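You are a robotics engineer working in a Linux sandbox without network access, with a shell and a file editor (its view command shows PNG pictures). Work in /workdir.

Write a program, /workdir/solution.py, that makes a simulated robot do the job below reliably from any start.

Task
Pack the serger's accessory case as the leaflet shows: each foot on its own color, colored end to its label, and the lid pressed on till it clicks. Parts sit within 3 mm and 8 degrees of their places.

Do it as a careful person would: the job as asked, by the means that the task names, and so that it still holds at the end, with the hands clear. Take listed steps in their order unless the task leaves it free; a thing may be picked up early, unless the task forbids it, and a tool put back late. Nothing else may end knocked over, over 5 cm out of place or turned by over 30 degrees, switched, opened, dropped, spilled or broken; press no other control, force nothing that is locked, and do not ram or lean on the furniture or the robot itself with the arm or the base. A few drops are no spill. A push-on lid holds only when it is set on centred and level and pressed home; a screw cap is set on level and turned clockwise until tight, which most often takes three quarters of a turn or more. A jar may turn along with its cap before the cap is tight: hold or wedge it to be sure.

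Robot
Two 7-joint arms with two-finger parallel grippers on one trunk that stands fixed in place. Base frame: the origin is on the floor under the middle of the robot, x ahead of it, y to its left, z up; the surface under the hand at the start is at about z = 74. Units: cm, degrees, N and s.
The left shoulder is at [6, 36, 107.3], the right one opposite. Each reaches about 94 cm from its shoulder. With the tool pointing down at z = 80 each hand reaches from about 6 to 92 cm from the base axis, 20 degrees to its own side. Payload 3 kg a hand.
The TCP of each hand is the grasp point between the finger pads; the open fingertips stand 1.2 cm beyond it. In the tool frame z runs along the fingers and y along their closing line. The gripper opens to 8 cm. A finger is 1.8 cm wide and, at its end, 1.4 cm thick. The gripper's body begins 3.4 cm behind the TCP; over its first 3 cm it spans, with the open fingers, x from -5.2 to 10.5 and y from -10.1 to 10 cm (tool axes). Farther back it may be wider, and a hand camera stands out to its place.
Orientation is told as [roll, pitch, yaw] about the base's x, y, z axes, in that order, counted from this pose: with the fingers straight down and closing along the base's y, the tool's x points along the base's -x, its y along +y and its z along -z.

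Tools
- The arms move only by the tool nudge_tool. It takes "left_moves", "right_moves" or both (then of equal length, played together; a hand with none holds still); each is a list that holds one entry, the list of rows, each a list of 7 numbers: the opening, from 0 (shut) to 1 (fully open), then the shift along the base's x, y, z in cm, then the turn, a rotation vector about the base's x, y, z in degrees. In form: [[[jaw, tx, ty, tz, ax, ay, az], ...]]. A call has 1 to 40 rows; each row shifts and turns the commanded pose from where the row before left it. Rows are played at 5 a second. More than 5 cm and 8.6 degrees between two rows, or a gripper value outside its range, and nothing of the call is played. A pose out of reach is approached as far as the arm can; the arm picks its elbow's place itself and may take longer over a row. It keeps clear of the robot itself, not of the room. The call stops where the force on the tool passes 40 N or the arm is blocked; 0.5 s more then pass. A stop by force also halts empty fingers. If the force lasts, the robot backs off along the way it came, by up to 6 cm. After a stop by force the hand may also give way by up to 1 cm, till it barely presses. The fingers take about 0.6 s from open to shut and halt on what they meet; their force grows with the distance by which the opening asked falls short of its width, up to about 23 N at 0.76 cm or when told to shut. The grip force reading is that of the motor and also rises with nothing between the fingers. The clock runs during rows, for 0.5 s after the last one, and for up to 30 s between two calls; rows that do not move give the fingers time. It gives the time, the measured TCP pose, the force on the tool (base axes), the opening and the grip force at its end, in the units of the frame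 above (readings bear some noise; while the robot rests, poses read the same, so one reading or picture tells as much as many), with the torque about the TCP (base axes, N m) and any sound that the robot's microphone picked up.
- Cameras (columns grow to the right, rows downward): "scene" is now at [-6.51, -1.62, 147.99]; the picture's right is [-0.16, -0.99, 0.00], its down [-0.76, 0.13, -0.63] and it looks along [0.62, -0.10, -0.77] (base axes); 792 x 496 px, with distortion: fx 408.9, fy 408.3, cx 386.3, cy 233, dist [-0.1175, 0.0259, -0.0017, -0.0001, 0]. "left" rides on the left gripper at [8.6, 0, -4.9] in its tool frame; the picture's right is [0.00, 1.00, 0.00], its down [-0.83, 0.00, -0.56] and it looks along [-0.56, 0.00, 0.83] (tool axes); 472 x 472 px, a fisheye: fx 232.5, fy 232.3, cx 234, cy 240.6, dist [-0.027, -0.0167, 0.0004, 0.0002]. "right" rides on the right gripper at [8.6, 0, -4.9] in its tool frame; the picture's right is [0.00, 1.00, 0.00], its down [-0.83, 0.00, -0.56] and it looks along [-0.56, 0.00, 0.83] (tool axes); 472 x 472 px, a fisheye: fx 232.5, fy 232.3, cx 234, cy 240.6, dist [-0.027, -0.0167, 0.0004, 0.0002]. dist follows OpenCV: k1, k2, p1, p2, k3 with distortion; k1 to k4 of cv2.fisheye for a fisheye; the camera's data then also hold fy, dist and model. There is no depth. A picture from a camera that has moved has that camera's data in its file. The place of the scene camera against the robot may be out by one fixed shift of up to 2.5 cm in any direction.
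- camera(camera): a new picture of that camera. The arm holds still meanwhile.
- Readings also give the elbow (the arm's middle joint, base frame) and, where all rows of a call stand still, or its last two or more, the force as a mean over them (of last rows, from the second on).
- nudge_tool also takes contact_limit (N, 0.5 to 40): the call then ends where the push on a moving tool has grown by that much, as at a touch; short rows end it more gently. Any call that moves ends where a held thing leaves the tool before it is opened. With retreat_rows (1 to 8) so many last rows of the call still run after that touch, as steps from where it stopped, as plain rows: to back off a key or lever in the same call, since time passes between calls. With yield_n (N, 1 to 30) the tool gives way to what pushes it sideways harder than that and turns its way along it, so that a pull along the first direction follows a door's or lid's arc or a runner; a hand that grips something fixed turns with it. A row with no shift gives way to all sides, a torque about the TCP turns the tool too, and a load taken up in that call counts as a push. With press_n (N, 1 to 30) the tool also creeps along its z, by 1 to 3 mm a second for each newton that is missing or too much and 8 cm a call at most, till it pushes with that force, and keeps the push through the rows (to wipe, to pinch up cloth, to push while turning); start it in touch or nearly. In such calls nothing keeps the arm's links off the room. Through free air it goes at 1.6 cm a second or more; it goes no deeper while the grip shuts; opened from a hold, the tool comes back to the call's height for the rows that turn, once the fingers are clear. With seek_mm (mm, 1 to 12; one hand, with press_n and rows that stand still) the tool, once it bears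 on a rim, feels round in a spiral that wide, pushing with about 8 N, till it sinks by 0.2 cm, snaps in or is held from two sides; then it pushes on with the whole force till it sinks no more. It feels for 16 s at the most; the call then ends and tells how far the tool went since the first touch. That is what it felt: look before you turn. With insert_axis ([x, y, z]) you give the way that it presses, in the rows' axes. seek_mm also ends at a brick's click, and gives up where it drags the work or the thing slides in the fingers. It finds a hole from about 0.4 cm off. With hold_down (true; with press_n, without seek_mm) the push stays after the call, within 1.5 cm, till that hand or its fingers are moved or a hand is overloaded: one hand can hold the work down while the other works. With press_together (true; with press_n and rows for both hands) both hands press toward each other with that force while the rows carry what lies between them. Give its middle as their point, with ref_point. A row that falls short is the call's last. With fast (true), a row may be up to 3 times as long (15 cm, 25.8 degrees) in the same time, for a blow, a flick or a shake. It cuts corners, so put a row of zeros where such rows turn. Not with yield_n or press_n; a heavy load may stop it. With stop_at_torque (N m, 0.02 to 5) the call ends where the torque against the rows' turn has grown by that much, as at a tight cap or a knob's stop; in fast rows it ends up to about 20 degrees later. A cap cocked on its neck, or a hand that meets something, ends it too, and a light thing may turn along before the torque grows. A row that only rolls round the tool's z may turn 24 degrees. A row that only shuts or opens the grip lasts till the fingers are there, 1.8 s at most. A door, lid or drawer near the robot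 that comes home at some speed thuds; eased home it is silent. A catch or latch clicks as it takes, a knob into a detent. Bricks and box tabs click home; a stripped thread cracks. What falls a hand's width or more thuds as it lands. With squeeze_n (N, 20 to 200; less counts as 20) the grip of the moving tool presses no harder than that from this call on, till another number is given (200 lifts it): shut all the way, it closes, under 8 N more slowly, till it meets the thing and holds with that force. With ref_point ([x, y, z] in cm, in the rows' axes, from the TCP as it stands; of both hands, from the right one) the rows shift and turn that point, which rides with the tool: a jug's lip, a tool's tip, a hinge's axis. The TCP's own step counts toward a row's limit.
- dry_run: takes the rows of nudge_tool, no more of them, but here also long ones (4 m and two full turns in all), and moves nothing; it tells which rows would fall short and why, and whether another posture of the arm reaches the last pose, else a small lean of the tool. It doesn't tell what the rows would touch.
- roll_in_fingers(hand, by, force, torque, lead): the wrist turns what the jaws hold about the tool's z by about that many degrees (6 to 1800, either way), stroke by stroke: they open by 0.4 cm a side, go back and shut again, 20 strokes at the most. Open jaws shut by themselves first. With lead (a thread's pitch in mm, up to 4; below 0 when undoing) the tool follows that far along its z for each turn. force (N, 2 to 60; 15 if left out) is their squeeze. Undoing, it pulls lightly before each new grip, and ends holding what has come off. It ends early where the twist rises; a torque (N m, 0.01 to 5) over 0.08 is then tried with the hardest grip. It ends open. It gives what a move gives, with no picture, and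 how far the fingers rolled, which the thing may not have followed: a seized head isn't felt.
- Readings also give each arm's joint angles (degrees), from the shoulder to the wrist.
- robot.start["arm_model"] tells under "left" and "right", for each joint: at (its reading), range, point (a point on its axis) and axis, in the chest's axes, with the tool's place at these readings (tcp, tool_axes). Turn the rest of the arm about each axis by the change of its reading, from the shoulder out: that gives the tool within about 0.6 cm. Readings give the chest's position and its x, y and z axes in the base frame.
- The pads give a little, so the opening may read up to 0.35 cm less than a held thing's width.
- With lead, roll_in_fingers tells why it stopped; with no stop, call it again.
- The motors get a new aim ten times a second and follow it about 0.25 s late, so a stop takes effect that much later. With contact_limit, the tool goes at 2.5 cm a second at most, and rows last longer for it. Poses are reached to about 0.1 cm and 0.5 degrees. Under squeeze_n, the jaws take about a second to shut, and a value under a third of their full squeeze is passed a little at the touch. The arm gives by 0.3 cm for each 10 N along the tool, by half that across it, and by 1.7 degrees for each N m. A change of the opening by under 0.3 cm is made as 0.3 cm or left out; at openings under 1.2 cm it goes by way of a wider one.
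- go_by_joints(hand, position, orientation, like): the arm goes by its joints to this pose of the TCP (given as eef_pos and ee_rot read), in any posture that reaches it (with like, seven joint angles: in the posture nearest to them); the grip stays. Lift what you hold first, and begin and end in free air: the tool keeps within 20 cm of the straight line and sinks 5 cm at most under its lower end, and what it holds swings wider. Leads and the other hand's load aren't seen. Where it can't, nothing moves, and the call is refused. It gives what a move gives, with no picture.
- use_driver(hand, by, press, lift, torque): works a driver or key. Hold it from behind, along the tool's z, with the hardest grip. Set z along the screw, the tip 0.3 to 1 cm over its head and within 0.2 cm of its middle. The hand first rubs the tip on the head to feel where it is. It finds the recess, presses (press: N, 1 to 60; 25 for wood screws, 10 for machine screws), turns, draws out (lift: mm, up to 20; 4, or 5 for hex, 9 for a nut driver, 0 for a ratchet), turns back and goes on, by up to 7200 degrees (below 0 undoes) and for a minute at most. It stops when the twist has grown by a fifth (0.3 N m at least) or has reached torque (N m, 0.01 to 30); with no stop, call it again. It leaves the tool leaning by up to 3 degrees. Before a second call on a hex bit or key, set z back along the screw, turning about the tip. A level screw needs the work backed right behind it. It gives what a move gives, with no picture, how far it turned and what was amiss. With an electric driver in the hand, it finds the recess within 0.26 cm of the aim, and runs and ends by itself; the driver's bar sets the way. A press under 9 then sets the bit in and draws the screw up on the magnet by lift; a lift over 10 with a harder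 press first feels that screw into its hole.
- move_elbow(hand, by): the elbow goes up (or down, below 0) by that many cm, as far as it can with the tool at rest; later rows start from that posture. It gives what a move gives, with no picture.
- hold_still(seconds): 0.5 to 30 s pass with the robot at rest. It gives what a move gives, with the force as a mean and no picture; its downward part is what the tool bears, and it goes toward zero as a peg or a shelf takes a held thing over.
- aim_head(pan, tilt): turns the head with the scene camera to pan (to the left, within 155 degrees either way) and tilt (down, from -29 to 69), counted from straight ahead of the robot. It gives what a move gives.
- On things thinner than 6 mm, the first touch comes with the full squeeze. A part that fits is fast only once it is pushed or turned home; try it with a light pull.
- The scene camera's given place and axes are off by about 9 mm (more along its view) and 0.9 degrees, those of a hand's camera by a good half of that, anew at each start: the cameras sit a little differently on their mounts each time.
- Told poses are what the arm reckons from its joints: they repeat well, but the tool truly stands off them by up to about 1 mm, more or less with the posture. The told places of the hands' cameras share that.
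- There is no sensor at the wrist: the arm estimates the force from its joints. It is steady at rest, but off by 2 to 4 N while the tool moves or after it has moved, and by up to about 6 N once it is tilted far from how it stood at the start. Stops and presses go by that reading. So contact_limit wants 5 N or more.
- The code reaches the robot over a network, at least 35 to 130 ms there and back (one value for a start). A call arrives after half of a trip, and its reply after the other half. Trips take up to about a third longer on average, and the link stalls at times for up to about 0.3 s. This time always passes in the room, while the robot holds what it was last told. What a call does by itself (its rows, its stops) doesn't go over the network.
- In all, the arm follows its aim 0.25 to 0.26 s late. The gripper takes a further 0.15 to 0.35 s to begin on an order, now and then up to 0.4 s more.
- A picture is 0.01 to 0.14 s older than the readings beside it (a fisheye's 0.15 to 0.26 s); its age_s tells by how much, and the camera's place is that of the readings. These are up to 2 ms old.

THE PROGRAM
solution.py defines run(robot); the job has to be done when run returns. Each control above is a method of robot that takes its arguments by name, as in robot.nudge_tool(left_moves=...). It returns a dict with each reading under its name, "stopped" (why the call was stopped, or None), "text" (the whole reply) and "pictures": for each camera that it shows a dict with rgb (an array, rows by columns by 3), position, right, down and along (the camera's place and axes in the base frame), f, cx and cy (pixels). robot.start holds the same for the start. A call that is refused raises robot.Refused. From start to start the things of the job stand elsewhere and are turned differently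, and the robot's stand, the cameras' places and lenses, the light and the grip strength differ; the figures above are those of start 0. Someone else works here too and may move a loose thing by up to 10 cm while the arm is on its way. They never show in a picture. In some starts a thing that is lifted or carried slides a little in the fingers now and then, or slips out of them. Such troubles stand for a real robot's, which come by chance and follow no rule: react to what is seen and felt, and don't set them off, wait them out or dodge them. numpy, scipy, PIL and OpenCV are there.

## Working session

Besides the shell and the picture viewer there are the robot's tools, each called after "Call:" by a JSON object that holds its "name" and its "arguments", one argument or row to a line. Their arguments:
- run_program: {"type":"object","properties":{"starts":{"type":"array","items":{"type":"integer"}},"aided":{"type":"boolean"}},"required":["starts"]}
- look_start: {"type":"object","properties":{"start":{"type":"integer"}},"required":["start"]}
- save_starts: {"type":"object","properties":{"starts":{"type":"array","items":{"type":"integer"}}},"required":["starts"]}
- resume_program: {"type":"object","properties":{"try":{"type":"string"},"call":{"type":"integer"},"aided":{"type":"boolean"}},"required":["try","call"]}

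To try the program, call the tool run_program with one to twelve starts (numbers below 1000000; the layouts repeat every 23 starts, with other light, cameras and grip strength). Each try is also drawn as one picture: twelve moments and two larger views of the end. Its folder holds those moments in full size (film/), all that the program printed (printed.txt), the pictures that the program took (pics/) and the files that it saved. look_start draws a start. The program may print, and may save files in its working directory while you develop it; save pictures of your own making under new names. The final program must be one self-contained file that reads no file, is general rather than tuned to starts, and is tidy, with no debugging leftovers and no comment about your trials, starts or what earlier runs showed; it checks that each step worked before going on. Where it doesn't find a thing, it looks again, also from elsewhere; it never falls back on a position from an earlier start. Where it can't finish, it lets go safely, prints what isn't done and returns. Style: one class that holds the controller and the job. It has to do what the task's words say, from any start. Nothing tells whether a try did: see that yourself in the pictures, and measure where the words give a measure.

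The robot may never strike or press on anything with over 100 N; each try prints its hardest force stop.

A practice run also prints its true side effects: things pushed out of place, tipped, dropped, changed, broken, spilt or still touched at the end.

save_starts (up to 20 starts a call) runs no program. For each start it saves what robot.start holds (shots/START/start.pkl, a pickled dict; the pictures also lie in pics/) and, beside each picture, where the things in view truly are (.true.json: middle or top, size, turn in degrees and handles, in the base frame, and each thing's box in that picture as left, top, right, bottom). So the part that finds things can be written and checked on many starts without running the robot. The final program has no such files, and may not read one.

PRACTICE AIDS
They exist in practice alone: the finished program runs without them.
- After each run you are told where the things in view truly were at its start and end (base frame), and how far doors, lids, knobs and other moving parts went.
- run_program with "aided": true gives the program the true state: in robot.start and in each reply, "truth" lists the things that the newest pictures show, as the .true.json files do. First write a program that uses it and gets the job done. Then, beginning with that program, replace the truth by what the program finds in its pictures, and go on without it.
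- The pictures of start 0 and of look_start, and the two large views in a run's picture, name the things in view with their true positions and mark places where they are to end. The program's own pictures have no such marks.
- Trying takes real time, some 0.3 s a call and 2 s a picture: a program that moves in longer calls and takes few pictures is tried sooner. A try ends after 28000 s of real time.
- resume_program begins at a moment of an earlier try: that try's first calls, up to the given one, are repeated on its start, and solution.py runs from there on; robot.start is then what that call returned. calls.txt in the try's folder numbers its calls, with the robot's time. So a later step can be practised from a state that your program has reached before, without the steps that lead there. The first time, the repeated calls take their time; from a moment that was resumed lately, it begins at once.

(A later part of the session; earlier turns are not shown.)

```bash
cd /workdir && python3 dev/build.py final && md5sum solution.py tmp/final_v1.py && cat src/c_vision.py
```

```text
1611 lines
c47f9515ad7f2a98f1f52b91e0f7c961  solution.py
c47f9515ad7f2a98f1f52b91e0f7c961  tmp/final_v1.py
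# ------------------------------------------------------------------------------------------------ vision

MOUNT = pose_from_axes(Y, unit(np.array([-0.827, 0, -0.562])), unit(np.array([-0.562, 0, 0.827])), (8.6, 0, -4.88))

# Colours as log(red / green), log(blue / green) and log(brightness): their means, spreads and correlations.
SHADES = {'table': ((0.14, -0.22, 4.7), (0.025, 0.035, 0.35), (-0.6, -0.4, 0.3)),
          'mat': ((-0.30, -0.04, 4.1), (0.04, 0.025, 0.35), (0.4, -0.2, 0.2)),
          'wood': ((0.21, -0.35, 4.7), (0.04, 0.08, 0.41), (-0.7, -0.1, 0.4)),
          'veiled mat': ((-0.19, 0.01, 4.4), (0.035, 0.025, 0.3), (0.4, -0.2, -0.1)),
          'veiled wood': ((0.05, -0.08, 4.6), (0.04, 0.045, 0.3), (-0.7, 0, 0)),
          'felt': ((0.09, -0.04, 4.1), (0.04, 0.065, 0.3), (-0.8, 0.2, -0.3)),
          'white': ((0.0, 0.01, 4.9), (0.022, 0.028, 0.35), (-0.6, -0.3, 0.4)),
          'steel': ((0.0, 0.03, 4.6), (0.045, 0.053, 0.5), (-0.5, -0.4, 0.6)),
          'black': ((-0.01, -0.01, 3.3), (0.1, 0.09, 0.52), (-0.2, 0.1, 0.5)),
          'sheen': ((-0.01, 0.05, 4.1), (0.04, 0.04, 0.3), (-0.5, -0.4, 0.6)),
          'cream': ((0.07, -0.39, 4.4), (0.05, 0.087, 0.47), (-0.4, -0.1, 0.6)),
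          'brass': ((0.27, -1.08, 4.4), (0.11, 0.27, 0.43), (-0.5, 0.2, 0.4)),
          'pink': ((0.49, 0.24, 4.8), (0.057, 0.032, 0.47), (0.3, -0.3, 0.3)),
          'red': ((1.08, -0.09, 4.4), (0.27, 0.14, 0.45), (-0.2, -0.3, 0.4)),
          'orange': ((0.66, -0.78, 4.5), (0.12, 0.33, 0.46), (-0.8, -0.4, 0.4)),
          'yellow': ((0.27, -1.16, 4.6), (0.062, 0.44, 0.42), (-0.8, -0.6, 0.3)),
          'green': ((-0.70, -0.65, 3.9), (0.24, 0.17, 0.5), (0.6, 0.3, 0.5)),
          'blue': ((-0.31, 0.59, 4.3), (0.16, 0.13, 0.5), (-0.85, -0.2, 0.2)),
          'purple': ((0.36, 0.69, 4.2), (0.11, 0.17, 0.52), (0.8, -0.4, -0.2))}
# Materials that can show in more shades than their own.
LOOKS = {'knob': ('wood', 'table'), 'clear': ('veiled mat', 'veiled wood'), 'print': ('white', 'felt', 'black'),
         'gloss': ('black', 'sheen'), 'sole': ('steel', 'white')}
ON_GROUND = (0.5, 0.5, 0.02, 0.1, 0.1, 4)
USUAL_TINT = np.array([0.07, -0.12])


def likelihood(colours, shade):
    mean, spread, (a, b, c) = SHADES[shade]
    whitening = np.float32(inv(np.linalg.cholesky(np.outer(spread, spread) * [[1, a, b], [a, 1, c], [b, c, 1]])))
    distances = cv2.transform(cv2.transform(colours - np.float32(mean), whitening) ** 2, np.ones((1, 3)))
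    return (1 + distances / 6) ** -4.5 * np.linalg.det(whitening)


def commonness(shade):
    return 1 if shade in ('table', 'mat', 'wood') else 0.08


def view_of(picture, mount, tint):
    """A hand camera's picture, with the tool's pose at that moment and the calibrated camera pose."""
    axes = Rotation.from_matrix(np.column_stack([picture['right'], picture['down'], picture['along']])).as_matrix()
    tool = pose_from_axes(*axes.T, picture['position']) @ inv(MOUNT)
    rgb = np.asarray(picture['rgb'], np.float32)
    logs = np.log(cv2.GaussianBlur(rgb, (0, 0), 0.8) / np.exp(np.float32([tint[0], 0, tint[1]])) + 1.5)
    centre = np.array([picture['cx'], picture['cy']])
    rows, columns = np.indices(rgb.shape[:2])
    colour = np.dstack([logs[..., ::2] - logs[..., 1:2], logs.max(-1)])
    return Record(light=cv2.GaussianBlur((rgb / 255) ** 2.2, (0, 0), 0.6), colour=colour,
                  all_shades=1 + sum(likelihood(colour, shade) * commonness(shade) for shade in SHADES),
                  usable=((np.hypot(columns - centre[0], rows - centre[1]) < 222) & (rows < 375)).astype(np.uint8),
                  tool=tool, camera=tool @ mount, focus=np.array([picture['f'], picture['fy']]), centre=centre,
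                  lens=np.r_[np.asarray(picture['dist'])[::-1], 1])


def project(view, points, camera=None):
    local = carry(inv(view.camera if camera is None else camera), points)
    off_axis = np.hypot(local[..., 0], local[..., 1]) + 1e-9
    bend = np.minimum(np.arctan2(off_axis, local[..., 2]), 1.4)
    return local[..., :2] * (bend * np.polyval(view.lens, bend * bend) / off_axis)[..., None] * view.focus + view.centre


def rays_of(view, pixels):
    flat = (pixels - view.centre) / view.focus
    bend = radius = norm(flat, axis=-1, keepdims=True) + 1e-9
    for _ in range(5):
        bend = radius / np.polyval(view.lens, bend * bend)
    return np.concatenate([flat * np.sin(bend) / radius, np.cos(bend)], -1) @ view.camera[:3, :3].T


def sample(image, pixels):
    """The image's values at an array of pixel places."""
    rows = np.asarray(pixels, np.float32).reshape(-1, pixels.shape[-2], 2)
    values = cv2.remap(image, rows, None, cv2.INTER_LINEAR)
    return values.reshape(pixels.shape[:-1] + image.shape[2:])


def silhouette(view, bodies):
    """The pixels that show convex bodies, each given by its corners, with a rim round them."""
    covered = np.zeros_like(view.usable)
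    for corners in bodies:
        points = (corners[:, None] + corners).reshape(-1, 3) / 2
        points = points[carry(inv(view.camera), points)[:, 2] > 0]
        if len(points):
            cv2.fillConvexPoly(covered, cv2.convexHull(project(view, points).round().astype(np.int32)), 1)
    return cv2.dilate(covered, np.ones((7, 7), np.uint8))


def screened(view, things):
    """The view without the pixels that show these models at these poses."""
    bodies = [carry(pose, rings.reshape(-1, 3)) for model, pose in things for _, rings in model.solids]
    return altered(view, usable=view.usable & ~silhouette(view, bodies))


def without_floor(view, mat):
    """The view without what lies beyond the table's near edge."""
    rays = rays_of(view, np.dstack(np.indices(view.usable.shape)[::-1]))
    inward = np.cross(carry(mat, X * WORK_AREA[0, 0]) - view.camera[:3, 3], mat[:3, 1])
    return altered(view, usable=view.usable & (rays @ inward > 0))


def against_case(view, case):
    """The view, told where the case's own colours are, so that they do not pass for parts."""
    all_shades = view.all_shades.copy()
    for name in set(CASE.materials) - {'wood'}:
        where = silhouette(view, [carry(case, rings[1]) for material, rings in CASE.solids if material == name]) > 0
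        if where.any():
            all_shades[where] += likelihood(view.colour[where][None], name)[0]
    return altered(view, all_shades=all_shades)


def evidence(view, material):
    """Per pixel, from -1 to 1: whether it shows this material rather than another. Blur eats into the rims of things,
    so these are widened. Steel mirrors what is round it and the lid is faint, so they count less; bright dots are
    small but telling, and count more."""
    if material == 'dot':
        contrast = cv2.morphologyEx(view.colour[..., 2], cv2.MORPH_TOPHAT, np.ones((9, 9)))
        verdict = np.clip(cv2.dilate(contrast, np.ones((4, 4))) / 0.25 - 2, -1, 1)
    else:
        looks = {shade: likelihood(view.colour, shade) for shade in LOOKS.get(material, [material])}
        own, other = sum(looks.values()), view.all_shades - sum(looks[shade] * commonness(shade) for shade in looks)
        verdict = (own - other) / (own + other)
    verdict = cv2.dilate(verdict, cv2.getStructuringElement(cv2.MORPH_CROSS, (3, 3)))
    gain, bias = {'steel': (0.4, 0.1), 'sole': (0.7, 0), 'clear': (0.05, 0), 'dot': (5, 0)}.get(material, (1, 0))
    return (gain * verdict + bias) * view.usable


def support(model, poses, view, maps):
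    """For a stack of poses: the area (square cm) by which the picture speaks for each, and the area in sight."""
    eyes = carry(inv(poses), view.camera[None, :3, 3])
    sight = (eyes - model.skin).astype(np.float32)
    distances = norm(sight, axis=-1)
    areas = np.maximum((sight * model.facets).sum(-1), 0) * (distances.mean() / distances) ** 2 / distances
    ways, which = np.unique(np.round(unit(eyes[:, 0]) * 3), axis=0, return_inverse=True)
    areas *= np.array([exposed(model, tuple(way)) for way in ways])[which.ravel()]
    pixels = project(view, carry(poses, model.skin))
    total = sum((sample(maps[name], pixels[:, model.paint == name]) * areas[:, model.paint == name]).sum(1)
                for name in maps)
    return total, (sample(view.usable, pixels) * areas).sum(1)


def evidence_maps(model, view):
    return {name: evidence(view, name) for name in set(model.paint)}


def climb(worth, spread, rounds=7, count=160):
    """The step of the highest worth, by drawing ever closer around the best draws."""
    random, step, spread = np.random.default_rng(0), np.zeros(len(spread)), np.array(spread, float)
    for _ in range(rounds):
        draws = np.vstack([step, step + random.normal(size=(count, len(step))) * spread])
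        best = draws[np.argsort(-worth(draws))[:count // 8]]
        step, spread = best.mean(0), 0.7 * best.std(0) + 0.3 * spread
    return step


def patches(view, material, height):
    """Middles of the patches of a material, taken to lie at this height, with their areas; largest first."""
    mask = cv2.morphologyEx((evidence(view, material) > 0.2).astype(np.uint8), cv2.MORPH_OPEN, np.ones((4, 4)))
    _, _, stats, middles = cv2.connectedComponentsWithStats(mask)
    rays, eye = rays_of(view, middles[1:]), view.camera[:3, 3]
    depths = (height - eye[2]) / np.minimum(rays[:, 2], -1e-3)
    areas = stats[1:, 4] * (depths / view.focus[0]) ** 2
    return [(eye + rays[i] * depths[i], areas[i]) for i in np.argsort(-areas) if rays[i, 2] < -0.4]


def search(thing, place, views, supports):
    """The pose that best explains a patch of the thing's mark near a place, and what speaks for that pose."""
    model, maps = thing.model, [evidence_maps(thing.model, view) for view in views]

    def worth(poses):
        return np.mean([support(model, poses, view, known)[0] for view, known in zip(views, maps)], 0)

    def varied(start, steps):
        poses = moved(start, np.c_[steps[:, :2], 0 * steps[:, 0]], steps[:, 2:])
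        return settled(model, moved(poses, start[:3, :3] @ mark - poses[:, :3, :3] @ mark), supports)

    mark, slack, results = model.skin[model.paint == thing.mark].mean(0), 0.3 + 0.08 * model.high[0], []
    for roll, doubt in thing.rests:
        starts = pose_of(turn=np.outer(np.arange(0, 360, 15), Z)) @ pose_of(turn=X * roll)
        starts = settled(model, moved(starts, place - starts[:, :3, :3] @ mark), supports)
        sight = place - views[0].camera[:3, 3]
        higher = carry(starts, mark[None])[:, 0, 2] - place[2]
        starts = settled(model, moved(starts, np.outer(higher, sight / sight[2])), supports)
        first = worth(starts)
        rival = np.argmax(np.where(starts[:, :3, 0] @ starts[first.argmax(), :3, 0] < 0.5, first, -np.inf))
        for start in starts[[first.argmax(), rival]]:
            def tilt_worth(steps):
                return worth(varied(start, steps)) - 0.015 * norm(steps[:, 2:4], axis=1)
            step = climb(tilt_worth, (slack, slack, thing.tilt, thing.tilt, 12))[None]
            results.append((tilt_worth(step)[0] - doubt, varied(start, step)[0]))
    return max(results, key=lambda result: result[0])


def find_mat(views, near):
    maps = [evidence_maps(MAT, view) for view in views]

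    def placed(steps):
        return pose_of(np.r_[near[:2], TABLE_TOP] + steps * (1, 1, 0), steps * Z)

    step = climb(lambda steps: sum(support(MAT, placed(steps), view, known)[0] for view, known in zip(views, maps)),
                 (8, 8, 5), rounds=9, count=64)
    return fit(MAT, placed(step), views, ON_GROUND, reaches=(8, 5, 3, 2))


def find_leaflet(views, mat):
    """The leaflet's pose, from the white foot of its front page with bare table round it; None if there is none."""
    maps = [{'white': white, 'bare': -white} for white in (evidence(view, 'white') for view in views)]

    def placed(steps):
        return mat @ pose_of(X * (MAT.high[0] + 5) + steps * (1, 1, 0), steps * Z)

    def counted(steps):
        return sum(np.array(support(LEAFLET_FOOT, placed(steps), view, known)) for view, known in zip(views, maps))

    step = climb(lambda steps: counted(steps)[0], (3, 12, 4), rounds=10)
    total, area = counted(step[None])[:, 0]
    return fit(LEAFLET, placed(step), views, ON_GROUND, reaches=(5, 3, 2)) if total > 0.5 * area else None


def find_edges(model, pose, view, reach):
    """Model points on visible edges, each with the edge's normal in the picture and where it was found."""
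    eye, points = view.camera[:3, 3], carry(pose, model.edges)
    pixels = project(view, points)
    normals = unit(project(view, carry(pose, model.edges + 0.01 * model.tangents)) - pixels)[:, ::-1] * (1, -1)
    (depth_a, face_a), (depth_b, face_b) = [cast(model, pose, eye, rays_of(view, pixels + side * normals))
                                            for side in (-0.6, 0.6)]
    depth_a, depth_b = np.minimum(depth_a, 1e3), np.minimum(depth_b, 1e3)
    outline = abs(depth_a - depth_b) > 0.6
    seam = model.materials[model.owner[face_a]] != model.materials[model.owner[face_b]]
    crease = (model.planes[face_a, :3] * model.planes[face_b, :3]).sum(1) < 0.7
    on_surface = abs(np.minimum(depth_a, depth_b) - norm(points - eye, axis=1)) < 0.25
    keep = np.flatnonzero(on_surface & (outline | seam | crease) & (sample(view.usable, pixels) > 0))
    steps = np.arange(-reach - 1.5, reach + 1.6, 0.5)
    lines = pixels[keep, None] + normals[keep, None] * steps[:, None]
    if not len(keep):
        return Record(points=points[:0], normals=normals[:0], found=pixels[:0], weights=np.zeros(0))
    profile = sample(view.light, lines)
    slope = norm(profile[:, 2:] - profile[:, :-2], axis=-1)
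    before, middle, after = slope[:, :-2], slope[:, 1:-1], slope[:, 2:]
    peaks = np.where((middle >= before) & (middle > after), middle, 0)
    best = (peaks * np.exp(-(steps[2:-2] / reach) ** 2)).argmax(1)
    before, peak, after = [values[np.arange(len(keep)), best] for values in (before, peaks, after)]
    offset = steps[2:-2][best] + 0.25 * np.clip((after - before) / (2 * peak - before - after + 1e-9), -1, 1)
    contrast = np.minimum(2 * peak / (profile.mean((1, 2)) + 0.01), 1)
    return Record(points=model.edges[keep], normals=normals[keep], found=pixels[keep] + normals[keep] * offset[:, None],
                  weights=contrast * np.where((outline | seam)[keep], 1, 0.6))


def edge_gaps(edges, pose, view, camera=None):
    return ((project(view, carry(pose, edges.points), camera) - edges.found) * edges.normals).sum(1)


def descend(gaps_of, weights, step, spread, reach):
    """Gauss-Newton steps on edge gaps, heedless of mistaken edges and held near zero by the spread."""
    for _ in range(3):
        gaps = gaps_of(step)
        slopes = np.array([gaps_of(step + nudge) - gaps for nudge in np.eye(len(step)) * 1e-3]) / 1e-3
        weighted = slopes * weights ** 2 / (1 + (gaps * 4 / reach) ** 2)
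        curvature = weighted @ slopes.T + np.diag(spread ** -2.0)
        step = step - np.linalg.solve(curvature, weighted @ gaps + step / spread ** 2)
    return step


def fit(model, anchor, views, spread, reaches=(5, 4, 3, 2, 2)):
    """Fits a pose to edges. It is held near the anchor by a spread for each of the anchor's own six axes."""
    pose = anchor

    def gaps_of(step):
        trial = anchor @ pose_of(step[:3], step[3:])
        return np.concatenate([edge_gaps(edges, trial, view) for edges, view in zip(found, views)])

    for reach in reaches:
        found = [find_edges(model, pose, view, reach) for view in views]
        step = descend(gaps_of, np.concatenate([edges.weights for edges in found]),
                       np.r_[change(np.eye(4), inv(anchor) @ pose)], np.array(spread, float), reach)
        pose = anchor @ pose_of(step[:3], step[3:])
    return pose


def calibrate(views, mount, case, reaches=(9, 6, 6, 4, 3, 2, 2)):
    """Fits the camera's place on the hand and the case's place on the mat to several views of the case: roughly to
    its colours, then to its edges."""
    def varied(step):
        on_mat = step[..., 6:]
        return mount @ pose_of(step[..., :3], step[..., 3:6]), moved(case, on_mat * (1, 1, 0), on_mat * Z)

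    def worth(steps):
        mounts, cases = varied(steps)
        return sum(support(CASE, view.camera @ inv(view.tool @ mounts) @ cases, view, known)[0]
                   for view, known in zip(views, maps))

    def gaps_of(step):
        new_mount, new_case = varied(step)
        return np.concatenate([edge_gaps(edges, new_case, view, view.tool @ new_mount)
                               for edges, view in zip(found, views)])

    maps = [evidence_maps(CASE, view) for view in views]
    mount, case = varied(climb(worth, (0.7, 0.7, 0.7, 0.3, 0.3, 0.3, 0.7, 0.7, 1), rounds=6, count=96))
    for reach in reaches:
        found = [find_edges(CASE, case, altered(view, camera=view.tool @ mount), reach) for view in views]
        weights = np.concatenate([edges.weights for edges in found])
        mount, case = varied(descend(gaps_of, weights, np.zeros(9), np.ones(9), reach))
    return mount, case


def sharpness(model, pose, view):
    """From 0 to 1: the share of the model's visible edges that the picture shows just where they should be."""
    edges = find_edges(model, pose, view, 3)
    matches = np.exp(-(edge_gaps(edges, pose, view) / 0.9) ** 2)
    return np.minimum(2.5 * edges.weights, 1) @ matches / (len(matches) + 3)


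def tint_of(views, case):
    """The colour cast that is left in these views of the case's wood."""
    points, hues = carry(case, CASE.skin[(CASE.paint == 'wood') & (CASE.skin[:, 2] > 1.9)]), []
    for view in views:
        pixels = project(view, points)
        hues.append(sample(view.colour, pixels)[sample(view.usable, pixels) > 0, :2])
    return np.median(np.vstack(hues), 0) - (0.22, -0.33)


def find_case(model, views):
    """The case's rough pose, from the colours of its pockets and borne out by its edges, or None."""
    results = [(*search(Record(model=model, mark=colour, rests=[(0, 0)], tilt=0), place, [view],
                        [(MAT, pose_of((*place[:2], TABLE_TOP)))]), view)
               for view in views for colour in ('purple', 'blue', 'red')
               for place, area in patches(view, colour, TABLE_TOP + 2.9)[:3]
               if 1 < area < 20 and 30 < place[0] < 100 and abs(place[1]) < 40]
    for _, pose, view in sorted(results, key=lambda result: -result[0])[:3]:
        if sharpness(model, fit(model, pose, [view], (1, 1, 1, 2, 2, 3), reaches=(9, 6, 4, 3, 2)), view) > 0.42:
            return pose
    return None


def nearest_views(views, place, count):
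    """The views that show a place best."""
    def flaw(view):
        pixel = project(view, place[None])
        hidden = sample(view.usable, pixel)[0] == 0
        return norm(view.camera[:3, 3] - place) + norm(pixel - view.centre) / 20 + 100 * hidden
    return sorted(views, key=flaw)[:count]


def lies_level(model, pose, supports):
    """Whether the middle of the model is borne by the highest ground under it."""
    corners = carry(pose, model.corners)
    return ground_under(supports, (corners + middle_of(model, pose)) / 2).min() == ground_under(supports, corners).max()


def locate(thing, place, views, supports):
    """The thing's pose near a place and how much speaks for it. If it lies level, the first view's edges refine it."""
    worth, pose = search(thing, place, views, supports)
    upward = abs(pose[2, :3]).argmax()
    middle = middle_of(thing.model, pose)
    turn = turn_between(pose[:3, upward] * np.sign(pose[2, upward]), Z)
    flat = settled(thing.model, (pose_of(middle, turn) @ pose_of(-middle) @ pose)[None], supports)[0]
    if lies_level(thing.model, flat, supports):
        vertical = np.arange(3) == upward
        pose = fit(thing.outline, flat, views[:1], np.r_[np.where(vertical, 0.02, 0.4), np.where(vertical, 5, 0.1)])
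    return Record(pose=pose, worth=worth)


def fit_at_seat(thing, seat, views):
    """Fits a part to the edges at its seat, starting from each way in which it may lie in it or be caught on its rim.
    Tells the best pose, whether the pictures show the part distinctly there, and whether it is the seated one."""
    model, above_rim = thing.model, thing.model.edges[:, 2] > thing.depth + 0.05
    crown, tip = altered(model, edges=model.edges[above_rim], tangents=model.tangents[above_rim]), 14 / model.high[0]
    ways = [((0.35, 0, 0.25), -tip * Y), ((0.45, 0, 0.5), 0 * Y), ((0, 0.3, 0.3), 20 * X), ((0, 0.45, 0.5), 42 * X)]
    starts = [pose_of(np.multiply(shift, (side, side, 1)), side * turn) for shift, turn in ways for side in (1, -1)]
    poses = [fit(crown, seat @ start, views, (0.2, 0.2, 0.15, 5, 3, 3), reaches=(4, 3, 2, 2))
             for start in [np.eye(4), *starts]]
    scores = np.array([np.mean([sharpness(crown, pose, view) for view in views]) for pose in poses])
    home = norm(carry(np.array(poses), crown.edges) - carry(seat, crown.edges), axis=-1).max(1) < 0.43
    best = np.argmax(scores + 0.01 * home)
    return Record(pose=poses[best], distinct=scores[best] > 0.42, seated=scores[best] > 0.42 and home[best])


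def in_work_area(points, mat, margin=0.0):
    local = carry(inv(mat), points)[..., :2]
    return ((local > WORK_AREA[0] + margin) & (local < WORK_AREA[1] - margin)).all(-1)


def spot(thing, views, mat, supports):
    """The likeliest sighting of a thing anywhere in these views, or None."""
    places, marked = [], thing.model.paint == thing.mark
    height = TABLE_TOP + 0.5 + max(thing.model.skin[marked, 2].mean(), 0.7)
    size = np.maximum(np.c_[thing.model.facets, -thing.model.facets][marked], 0).sum(0).max()
    seen = [(place, area) for view in views for place, area in patches(view, thing.mark, height)
            if 0.1 < area / size < 4 and in_work_area(place, mat)]

    def promise(patch):
        """The best patches are of the right size, and other views have such a patch there too."""
        return sum(np.exp(-np.log(area / size) ** 2 - (norm(place - patch[0]) / 1.5) ** 2) for place, area in seen)

    for place, _ in sorted(seen, key=promise, reverse=True):
        if all(norm(place - other) > 3 for other in places):
            places.append(place)
    return max((locate(thing, place, nearest_views(views, place, 2), supports) for place in places[:6]),
               key=lambda sighting: sighting.worth, default=None)
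```

```bash
cd /workdir && sed -n 1,300p src/e_packer.py
```

```text
# ----------------------------------------------------------------------------------------------- the job

ATTEMPTS = 12
ROUNDS = 4
USUAL_POSTURE = [0, -25, 0, 150, 0, 53, 0]
# Roll, pitch and yaw of the views from which a hand's camera is calibrated.
CALIBRATION_VIEWS = [(0, 0, 70), (25, 0, 20), (-22, 0, 20), (0, 22, -40), (0, -18, -80), (0, 0, -140), (0, 0, 0)]
# Places to look at, from the mat's middle, so that all of the work area is seen.
SURVEY = [(15, -30), (-3, -30), (-24, -30), (-24, -8), (15, -8), (15, 14),
          (15, 38), (-3, 38), (-24, 38), (-24, 14), (-3, 14)]
# Places, along and across a seat, at which a load is tried one after the other.
PROBES = [(0, 0), (0.14, 0), (-0.14, 0), (0, 0.12), (0, -0.12), (0.3, 0), (-0.3, 0), (0, 0.24), (0, -0.24),
          (0.2, 0.15), (-0.2, 0.15), (-0.2, -0.15), (0.2, -0.15)]


class Packer:
    """Finds the parts, seats them one by one and presses the lid on. A step that fails raises RuntimeError."""

    def __init__(self, robot):
        """Keeps, for each hand, its camera's mount and colour cast and the pose that it was last told to take."""
        self.robot, self.reading, self.hand = robot, robot.start, 'right'
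        self.hands = {}
        for hand in SIDES:
            told = view_of(robot.start['pictures'][hand], MOUNT, USUAL_TINT).tool
            self.hands[hand] = Record(mount=MOUNT, tint=USUAL_TINT, opening=8.0, aim=told, cramped=False,
                                      offset=told[:3, 3] - robot.start[hand + '_eef_pos'])
        self.mat = self.case = self.leaflet = self.load = self.dropped = self.trouble = None
        self.poses, self.packed, self.on_side = {}, set(), set()
        self.failures, self.upset, self.clicked = 0, False, False

    # What is known

    @property
    def arm(self):
        return self.hands[self.hand]

    def tool(self):
        """The measured pose of the hand in use."""
        turn = Rotation.from_euler('xyz', self.reading[self.hand + '_ee_rot'], degrees=True).as_rotvec(degrees=True)
        return pose_of(self.reading[self.hand + '_eef_pos'] + self.arm.offset, turn) @ upright(0.0)

    def width(self):
        return self.reading[self.hand + '_grip_width']

    def push(self):
        """The force with which the hand in use presses down."""
        return self.reading.get(self.hand + '_mean force', self.reading[self.hand + '_wrist_force'])[2]

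    def supports(self):
        return [(MAT, self.mat), (CASE_BLOCK, self.case), *self.placed()]

    def seat(self, thing):
        return self.case @ thing.seat

    def case_model(self):
        return case_with(tuple(sorted(self.packed)))

    def loose(self, thing=None):
        """The models of the things that are not packed, except for one of them, each with its pose."""
        return [(THINGS[name].model, pose) for name, pose in self.poses.items() if THINGS[name] is not thing]

    def placed(self):
        return [(THINGS[name].model, self.seat(THINGS[name])) for name in self.packed]

    def obstacles(self, thing=None):
        if self.mat is None:
            return []
        leaflet = (LEAFLET_ROW, self.mat) if self.leaflet is None else (LEAFLET, self.leaflet)
        return [*self.supports(), (SURROUNDS, self.mat), leaflet, *self.loose(thing)]

    def uncluttered(self, view, thing=None):
        """The view without the leaflet and the loose things other than this one."""
        leaflet = [] if self.leaflet is None else [(LEAFLET, self.leaflet)]
        return screened(view, self.loose(thing) + leaflet)

    def cleared(self, view, thing):
        """The view without anything that is known and might pass for this thing."""
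        view = self.uncluttered(view, thing)
        return view if thing is LID else against_case(screened(view, self.placed()), self.case)

    # Moving

    def rows(self, path):
        shifts, turns = change(np.concatenate([self.arm.aim[None], path[:-1]]), path)
        return {self.hand + '_moves': [np.c_[np.full(len(path), self.arm.opening / 8), shifts, turns].tolist()]}

    def play(self, path, still=0, **options):
        """Moves along a path and then rests for some rows. Tells whether nothing stopped the hand."""
        path = np.concatenate([path, path[-1:].repeat(still, 0)])
        for start in range(0, len(path), 40):
            self.reading = self.robot.nudge_tool(**self.rows(path[start:start + 40]), **options)
            self.arm.aim = path[:start + 40][-1]
            shift, turn = change(self.arm.aim, self.tool())
            self.arm.cramped = 'out of reach' in self.reading['text']
            stopped = self.reading['stopped'] or self.arm.cramped or norm(shift) > 2.5 or norm(turn) > 6
            if stopped:
                self.arm.aim = self.tool()
            self.clicked |= any(sound in str(self.reading.get('heard')) for sound in ('click', 'snap'))
            if self.load and self.width() < 0.4:
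                self.dropped = self.load.thing
                self.poses[self.dropped.name], self.load = self.tool() @ self.load.held, None
                raise RuntimeError('it slipped from the fingers')
            if stopped:
                return False
        return True

    def glide(self, goal, still=0, **options):
        return self.play(between(self.hand, self.arm.aim, goal), still, **options)

    def rise(self, height):
        self.glide(backed_off(self.arm.aim, height))

    def travel(self, goal, still=0):
        """Goes round all obstacles to a pose. After a long rest there, the aim is drawn toward what the arm reads."""
        thing = self.load and self.load.thing
        path = route(self.hand, self.arm.aim, goal, self.arm.opening or self.width(), self.load, self.obstacles(thing))
        if path is None or not self.play(path, still):
            raise RuntimeError('the way is blocked')
        if still > 2:
            self.arm.aim = moved(goal, *[0.4 * error for error in change(goal, self.tool())])

    def set_jaws(self, opening):
        """Shuts or opens the jaws. A stop halts the fingers, so an opening that is stopped is made once more."""
        self.arm.opening = min(opening, 8)
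        if not self.play(self.arm.aim[None]) and opening > 0:
            self.play(self.arm.aim[None])

    def park(self):
        """Parks the hand and takes the arm back to its usual posture, from which it drifts as the hand goes about.
        An arm with joints at their ends goes the rest of the way by its joints."""
        goal = upright(0.0, place=PARKING[self.hand])
        try:
            self.travel(goal)
        except RuntimeError:
            if not self.arm.cramped:
                raise
        with suppress(self.robot.Refused):
            self.reading = self.robot.go_by_joints(hand=self.hand, position=(goal[:3, 3] - self.arm.offset).tolist(),
                                                   orientation=[0, 0, 0], like=USUAL_POSTURE)
        if norm((self.tool() - goal)[:3, 3]) > 2.5:
            self.arm.aim = self.tool()
            raise RuntimeError('the arm is stuck')
        self.arm.aim, self.arm.cramped = goal, False

    def use(self, hand):
        if hand != self.hand:
            self.park()
            self.hand = hand

    def can_follow(self, *goals):
        legs = [between(self.hand, a, b) for a, b in zip((self.arm.aim, *goals), goals)]
        try:
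            reply = self.robot.dry_run(**self.rows(np.concatenate([leg[(len(leg) - 1) % 5::5] for leg in legs])))
        except self.robot.Refused:
            return False
        return not any(key.endswith('would fall short') for key in reply)

    # Looking

    def picture(self):
        return view_of(self.robot.camera(camera=self.hand)['pictures'][self.hand], self.arm.mount, self.arm.tint)

    def look(self):
        view = self.picture()
        return screened(view if self.mat is None else without_floor(view, self.mat), fingers(view.tool, self.width()))

    def face(self, point, distance, grasp=None):
        """Turns a camera on a point. It does so from a pose like the grasp, if one is given, so that its errors
        cancel when the thing is put down; otherwise with whichever hand has it easier."""
        if not self.load:
            if grasp is None and (norm((point - shoulder(self.hand))[:2]) > 80 or point[1] * SIDES[self.hand] < -12):
                self.use(min(SIDES, key=lambda hand: norm(point - shoulder(hand))))
            self.arm.opening = 8.0
        like, likeness = (self.arm.aim, 1) if grasp is None else (grasp, 3)
        goal = outlook(self.hand, like, likeness, point, distance + 4 * bool(self.load), self.obstacles())
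        if goal is None:
            raise RuntimeError('there is no view of it')
        self.travel(goal, still=1 if distance > 20 else 3)

    def look_at(self, point, distance):
        self.face(point, distance)
        return self.look()

    def look_two_ways(self):
        """Views from where the hand is and, if there is room, from a quarter turn round."""
        views, side = [self.look()], side_view(self.hand, self.arm.aim, self.obstacles())
        if side is not None:
            self.travel(side, still=2)
            views.append(self.look())
        return views

    def get_bearings(self):
        """Finds the case and the mat roughly, from high up with both hands."""
        self.mat = None
        for forward, height in ((48, 100), (56, 104), (42, 104)):
            views = []
            for hand in sorted(SIDES, key=lambda hand: hand != self.hand):
                self.hand = hand
                self.glide(upright(0.0, place=(forward, 21 * SIDES[hand], height)), still=1)
                views.append(self.look())
            self.case = find_case(CASE, views)
            if self.case is not None:
                self.mat = find_mat(views, self.case[:3, 3])
                self.hand = 'left'
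                self.use('right')
                return
        raise RuntimeError('the case is not to be seen')

    def calibrate_camera(self):
        """Finds where the camera of the hand in use sits on it, and its colour cast, from views of the case."""
        views, middle, side = [], carry(self.case, Z * 2), SIDES[self.hand]
        back, up = combinations(range(0, 25, 2), range(0, 9, 2))
        shifts = np.outer(back, unit((shoulder(self.hand) - middle) * (1, 1, 0))) + np.outer(up, Z)
        for roll, pitch, yaw in CALIBRATION_VIEWS:
            tool = upright(heading(middle - shoulder(self.hand)) + yaw * side, pitch, roll * side)
            tools = pose_of(shifts + middle - carry(tool @ MOUNT, Z * 21)) @ tool
            usable = np.isfinite(strain(self.hand, tools, 70)) & (hand_room(tools, 8, self.obstacles()) > 1.5)
            usable &= tools[:, 2, 3] > TABLE_TOP + 9.5
            if usable.any():
                self.travel(tools[np.where(usable, back + up, np.inf).argmin()], still=2)
                views.append(self.look())
        mount, case = calibrate(views, self.arm.mount, self.case)
        views = [altered(view, camera=view.tool @ mount) for view in views]
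        if len(views) < 5 or min(sharpness(CASE, case, view) for view in views) < 0.4:
            raise RuntimeError('the views of the case do not agree')
        self.arm.mount, self.arm.tint, self.case = mount, self.arm.tint + tint_of(views, case), case

    def survey(self):
        """Looks over the work area and notes where the mat, the leaflet and all loose things are."""
        places = carry(self.mat, [(x, y, 1) for x, y in SURVEY])
        views = [self.look_at(place, 24) for place in places[::1 if self.hand == 'right' else -1]]
        self.mat = find_mat(views, self.mat[:3, 3])
        self.leaflet = find_leaflet(views, self.mat)
        self.poses = {}
        for thing in sorted(THINGS.values(), key=lambda thing: -thing.model.high[0]):
            if thing.name not in self.packed:
                self.find(thing, views)

    def find(self, thing, views):
        """Notes where these views show a thing, and tells whether they do. An upturned foot may show only its sole."""
        views = [self.cleared(view, thing) for view in views]
        guises = [thing] + [altered(thing, mark='sole', rests=thing.rests[-1:])] * ('sole' in thing.model.paint)
        return any(self.note(thing, spot(guise, views, self.mat, self.supports())) for guise in guises)

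    def note(self, thing, sighting):
        """Keeps a sighting if it is convincing, and tells whether it is."""
        convincing = sighting is not None and sighting.worth > thing.least_worth
        if convincing:
            self.poses[thing.name] = sighting.pose
        return convincing

    def find_case_again(self):
        """Looks for the case. While something hides it, its noted place stands."""
        for distance in (26, 32):
            view = self.look_at(self.case[:3, 3], distance)
            case = find_case(self.case_model(), [view])
            if case is not None and self.refit_case(self.uncluttered(view), case) is not None:
                return

    def refit_case(self, view, guess):
        """The case's pose as one view has it, which also becomes its noted place; None if it is not near the guess."""
        case = fit(self.case_model(), guess, [view], (0.5, 0.5, 0.1, 0.4, 0.4, 3), reaches=(10, 7, 5, 3, 2, 2))
        if sharpness(self.case_model(), case, view) < 0.4:
            return None
        self.case = pose_of(np.r_[case[:2, 3], self.case[2, 3]], Z * heading(case[:3, 0]))
        return case

    def take_stock(self):
        """After a failed step, makes sure of the case's place, and now and then of everything else."""
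        if self.upset:
            self.find_case_again()
            if self.failures % 3 == 2:
                self.survey()
            self.upset = False

    def hunt(self, thing):
        """Finds a thing again: first round where it last was, in two views so that glare does not pass for it, then
        everywhere. A part that is still not found is next looked for in its own pocket, where its colour blends in."""
        last, self.dropped = self.poses.pop(thing.name, None), None
        if last is not None:
            self.face(np.r_[last[:2, 3], TABLE_TOP + 1.5], 24)
            if self.find(thing, self.look_two_ways()):
                return
        self.find_case_again()
        self.survey()
        if thing.name not in self.poses:
            if thing is LID:
                raise RuntimeError('the lid is not to be seen')
            self.poses[thing.name] = self.seat(thing)

    def sight(self, thing, views):
        """Notes how a thing lies near its noted place, and tells whether it is still there: one view has to speak for
        it, and the last one, in which the hand's shadow dulls its colours, not clearly against it."""
        views, model = [self.cleared(view, thing) for view in views], thing.model
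        mark = carry(self.poses[thing.name], model.skin[model.paint == thing.mark].mean(0))
        near = [place for place, area in patches(views[0], thing.mark, mark[2])
                if area > 0.4 and norm(place - mark) < 3.5]
        guise = altered(thing, rests=[(thing.rests[1][0], 0)]) if thing.name in self.on_side else thing
```

```bash
cd /workdir && sed -n 301,600p src/e_packer.py
```

```text
        pose = locate(guise, near[0] if near else mark, views, self.supports()).pose
        worths = [support(model, pose[None], view, evidence_maps(model, view))[0] for view in views]
        there = max(worths) > thing.least_worth / 2 and worths[-1] > thing.least_worth / 2 - 2
        if there:
            self.poses[thing.name] = pose
        return there

    def measure_load(self):
        """Measures, in one picture, the case and how the load sits in the fingers. Returns the tool's goal, or None
        if the case has been moved."""
        view, thing = self.picture(), self.load.thing
        loaded = view.tool @ self.load.held
        behind = screened(view, [(thing.outline, loaded), *fingers(view.tool, self.width())])
        case = self.refit_case(self.uncluttered(behind, thing), self.case)
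        if case is None:
            return None
        self.load.held = inv(view.tool) @ fit(thing.outline, loaded, [view], (0.01, 0.15, 0.01, 0.05, 0.05, 0.05))
        seat = case @ thing.seat
        level = pose_of((*seat[:2, 3], self.case[2, 3] + thing.seat[2, 3]), Z * heading(seat[:3, 0]))
        return level @ inv(self.load.held)

    def look_into_case(self):
        """Two views, with their cameras set right by the case that they show."""
        views = self.look_two_ways()
        cases = [self.refit_case(self.uncluttered(view), self.case) for view in views]
        if any(case is None for case in cases):
            raise RuntimeError('the case has been moved')
        return [altered(view, camera=self.case @ inv(case) @ view.camera) for view, case in zip(views, cases)]

    def check_seat(self, thing, views):
        """Lists a part as packed if it is seen in its seat, else notes how it seems to lie. Returns what was found."""
        found = fit_at_seat(thing, self.seat(thing), views)
        if found.seated:
            self.packed.add(thing.name)
            self.poses.pop(thing.name, None)
        else:
            self.packed.discard(thing.name)
            self.poses[thing.name] = found.pose
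        return found

    def look_at_seat(self, thing):
        self.face(middle_of(thing.model, self.seat(thing)), 15)
        return self.check_seat(thing, self.look_into_case())

    def inspect(self):
        """Looks into both halves of the case, and more closely at any packed part that does not seem seated."""
        for x in (-6, 6):
            self.face(carry(self.case, (x, 0, 2)), 15)
            views = self.look_into_case()
            for thing in PARTS:
                if thing.name in self.packed and thing.seat[0, 3] * x > 0 and not self.check_seat(thing, views).seated:
                    self.look_at_seat(thing)

    # Handling

    def choose_plan(self, thing):
        """The best plan that the arm can follow, or None. Its hand is taken into use."""
        for plan in plans(thing, self.poses[thing.name], self.seat(thing), self.supports(), self.obstacles(thing),
                          self.hand, self.arm.aim, self.failures):
            self.use(plan.hand)
            above = backed_off(plan.grasp, APPROACH)
            if (route(self.hand, self.arm.aim, above, plan.opening, None, self.obstacles()) is not None
                    and self.can_follow(above, plan.grasp, above, moved(plan.goal, thing.hover * Z), plan.goal)):
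                return plan
        return None

    def hover(self, plan, still=0):
        if plan is None:
            raise RuntimeError('there is no way to grip it')
        self.arm.opening = plan.opening
        self.travel(backed_off(plan.grasp, APPROACH), still)
        return plan

    def approach(self, thing):
        """Brings a hand over the thing, looking thrice on the way. Returns the plan, or None if it must begin anew."""
        plan = self.choose_plan(thing)
        self.face(carry(self.poses[thing.name], Z * thing.grip_height), 15, plan and plan.grasp)
        views, hand = self.look_two_ways(), self.hand
        for last in (False, True):
            if not self.sight(thing, views):
                self.failures += 1
                return self.hunt(thing)
            plan = self.choose_plan(thing)
            if self.hand != hand:
                return None
            self.hover(plan, still=0 if last else 3)
            if not last:
                views.append(self.look())
        return plan

    def pick(self, plan):
        """Grips a thing and lifts it if the jaws' reading fits the plan."""
        if not self.glide(plan.grasp, still=3, contact_limit=10):
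            raise RuntimeError('the fingers met something')
        thing, held = plan.thing, inv(self.tool()) @ plan.grasp @ plan.held
        held[:3, :3], held[1, 3] = plan.held[:3, :3], plan.held[1, 3]
        self.set_jaws(0)
        missed = self.width() < 0.6 or plan.direct and abs(self.width() - plan.width) > 0.45
        if plan.direct and not missed and not thing.upright_widths[0] < self.width() < thing.upright_widths[1]:
            self.on_side.add(thing.name)
        elif not missed:
            self.load = Record(thing=thing, held=held, origin=plan.grasp)
            self.on_side.discard(thing.name)
            return self.rise(APPROACH)
        self.set_jaws(plan.opening)
        raise RuntimeError('it does not sit in the fingers as it should')

    def let_go(self, play):
        self.poses[self.load.thing.name], self.load = self.tool() @ self.load.held, None
        self.set_jaws(self.width() + play)
        self.rise(APPROACH)

    def set_down(self, goal):
        self.travel(moved(goal, self.load.thing.hover * Z))
        self.glide(goal, contact_limit=8)
        self.let_go(1.5)

    def unload(self):
        """Puts the load down on a free place; failing that, where it came from; failing that, right below the hand."""
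        thing = self.load.thing
        free = resting_place(self.hand, thing, self.load.held, min(self.width() + 1.5, 8), self.arm.aim[:3, 3],
                             self.seat(thing), self.supports(), self.obstacles(thing))
        for goal in (free, self.load.origin):
            if self.load and goal is not None:
                with suppress(RuntimeError):
                    self.set_down(goal)
        if self.load:
            self.glide(moved(self.arm.aim, (TABLE_TOP + 1.5 - self.arm.aim[2, 3]) * Z), contact_limit=8)
            self.let_go(1.5)

    def slide(self, plan):
        """Drags a thing along under the shut fingertips."""
        if not self.glide(moved(plan.grasp, 0.4 * Z), contact_limit=10):
            raise RuntimeError('the fingers met something')
        self.press(plan.grasp, -0.2)
        self.glide(moved(plan.goal, -0.2 * Z), contact_limit=15)
        self.poses[plan.thing.name] = self.tool() @ inv(plan.grasp) @ self.poses[plan.thing.name]
        self.rise(APPROACH)

    def press(self, goal, height):
        """Slowly takes the aim to a height over the goal. Returns the height at which the tool stays."""
        heights = np.linspace(self.arm.aim[2, 3] - goal[2, 3], height, 5)[1:]
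        self.play(moved(goal, np.outer(heights, Z)), still=2)
        return self.tool()[2, 3] - goal[2, 3]

    def bring_over_seat(self):
        """Carries the load over its seat and returns the tool's pose for seating it."""
        thing = self.load.thing
        for _ in range(3):
            self.travel(moved(self.seat(thing) @ inv(self.load.held), thing.hover * Z), still=3)
            goal = self.measure_load()
            if goal is None:
                self.find_case_again()
            elif norm((goal - self.arm.aim)[:2, 3]) < 1:
                return goal
        raise RuntimeError('its place is not to be made out')

    def lower_into_seat(self, goal):
        """Tries the places round the goal till the load goes home. Returns the tool's pose there."""
        for offset in PROBES:
            trial = moved(goal, (goal @ self.load.held)[:3, :2] @ offset)
            above = moved(trial, (self.load.thing.depth + 0.5) * Z)
            if not self.glide(above, still=2, contact_limit=10):
                break
            if self.press_home(trial):
                return trial
            self.glide(above)
        raise RuntimeError('it does not go into its place')

    def press_home(self, goal):
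        """Feels lightly whether the load enters its seat. If so, presses it to the floor, and the lid on till it
        clicks. Tells whether it went home."""
        depth, self.clicked = self.load.thing.depth, False
        down = self.press(goal, 0.4 * depth) < depth - 0.2 and self.press(goal, -0.35) < self.load.thing.proud
        if self.load.thing is not LID:
            return down
        while down and not self.clicked and self.push() < 33 and self.arm.aim[2, 3] > goal[2, 3] - 2.2:
            self.press(goal, self.arm.aim[2, 3] - goal[2, 3] - 0.2)
        return self.clicked

    def reach_for(self, thing):
        """Brings a hand over a thing that is not yet packed. Returns the plan, or None if that has to begin anew."""
        if thing.name not in self.poses:
            return self.hunt(thing)
        away = middle_of(thing.model, self.poses[thing.name]) - middle_of(thing.model, self.seat(thing))
        if thing is not LID and norm(away) < 1.3:
            found = self.look_at_seat(thing)
            if found.seated:
                return None
            if found.distinct:
                return self.hover(self.choose_plan(thing))
        return self.hunt(thing) if thing is self.dropped else self.approach(thing)

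    def put_in(self, thing):
        """Seats the load and lets go. The lid has proved itself by its click; a part is looked at."""
        goal = self.lower_into_seat(self.bring_over_seat())
        self.press(goal, self.tool()[2, 3] - goal[2, 3] - 0.05)
        self.let_go(1.5 if thing is LID else 0.55)
        self.set_jaws(8)
        if thing is LID:
            self.packed.add(thing.name)
        else:
            self.check_seat(thing, self.look_into_case())

    def attempt(self, thing):
        """One go at seating a thing, or at putting it where the next go can. Tells whether it is seated."""
        self.take_stock()
        plan = self.reach_for(thing)
        if plan and plan.held is None:
            self.slide(plan)
        elif plan and plan.direct:
            self.pick(plan)
            self.put_in(thing)
        elif plan:
            self.pick(plan)
            self.set_down(plan.goal)
            self.failures = 0
        return thing.name in self.packed

    def close(self):
        """One go at the lid, after a look at the parts unless it may be lying on them. Tells whether that is over,
        which it also is if a part has to be seated first."""
        self.take_stock()
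        if LID.name in self.poses and is_low(self.poses[LID.name]):
            self.inspect()
        return len(self.packed) < len(PARTS) or self.attempt(LID)

    # The job

    def get_clear(self):
        """Gets the hand up and empty, however a failed step has left it."""
        cramped = self.arm.cramped
        lacking = CRUISE + 2 * bool(self.load) - self.arm.aim[2, 3]
        if lacking > 1:
            self.rise(lacking)
        if cramped:
            self.park()
        if self.load:
            self.unload()

    def persist(self, step, *arguments):
        """Repeats a step till it tells that it is done or the attempts are used up. Tells whether it is done."""
        self.failures = 0
        for _ in range(ATTEMPTS):
            try:
                self.get_clear()
                if step(*arguments):
                    return True
            except (RuntimeError, ValueError, self.robot.Refused) as trouble:
                self.trouble, self.failures, self.upset = trouble, self.failures + 1, True
        return False

    def set_up(self):
        """Finds the case, calibrates both cameras on it and surveys the table."""
        self.get_bearings()
        self.calibrate_camera()
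        self.use('left')
        self.calibrate_camera()
        self.survey()
        self.upset = False
        return True

    def pack(self):
        """Seats the parts in the leaflet's order and, once all are seen in their places, the lid."""
        for _ in range(ROUNDS):
            for thing in PARTS:
                if thing.name not in self.packed:
                    self.persist(self.attempt, thing)
            self.persist(self.close)
            if LID.name in self.packed:
                return

    def withdraw(self):
        self.park()
        return True

    def do_job(self):
        """Packs the case, takes the empty hand away and tells what has come of it."""
        if self.persist(self.set_up):
            self.pack()
        self.persist(self.withdraw)
        missing = [name for name in THINGS if name not in self.packed]
        if missing:
            print(f'Not done: {", ".join(missing)} (last trouble: {self.trouble}).')
        else:
            print('The case is packed and shut.')


def run(robot):
    Packer(robot).do_job()
```

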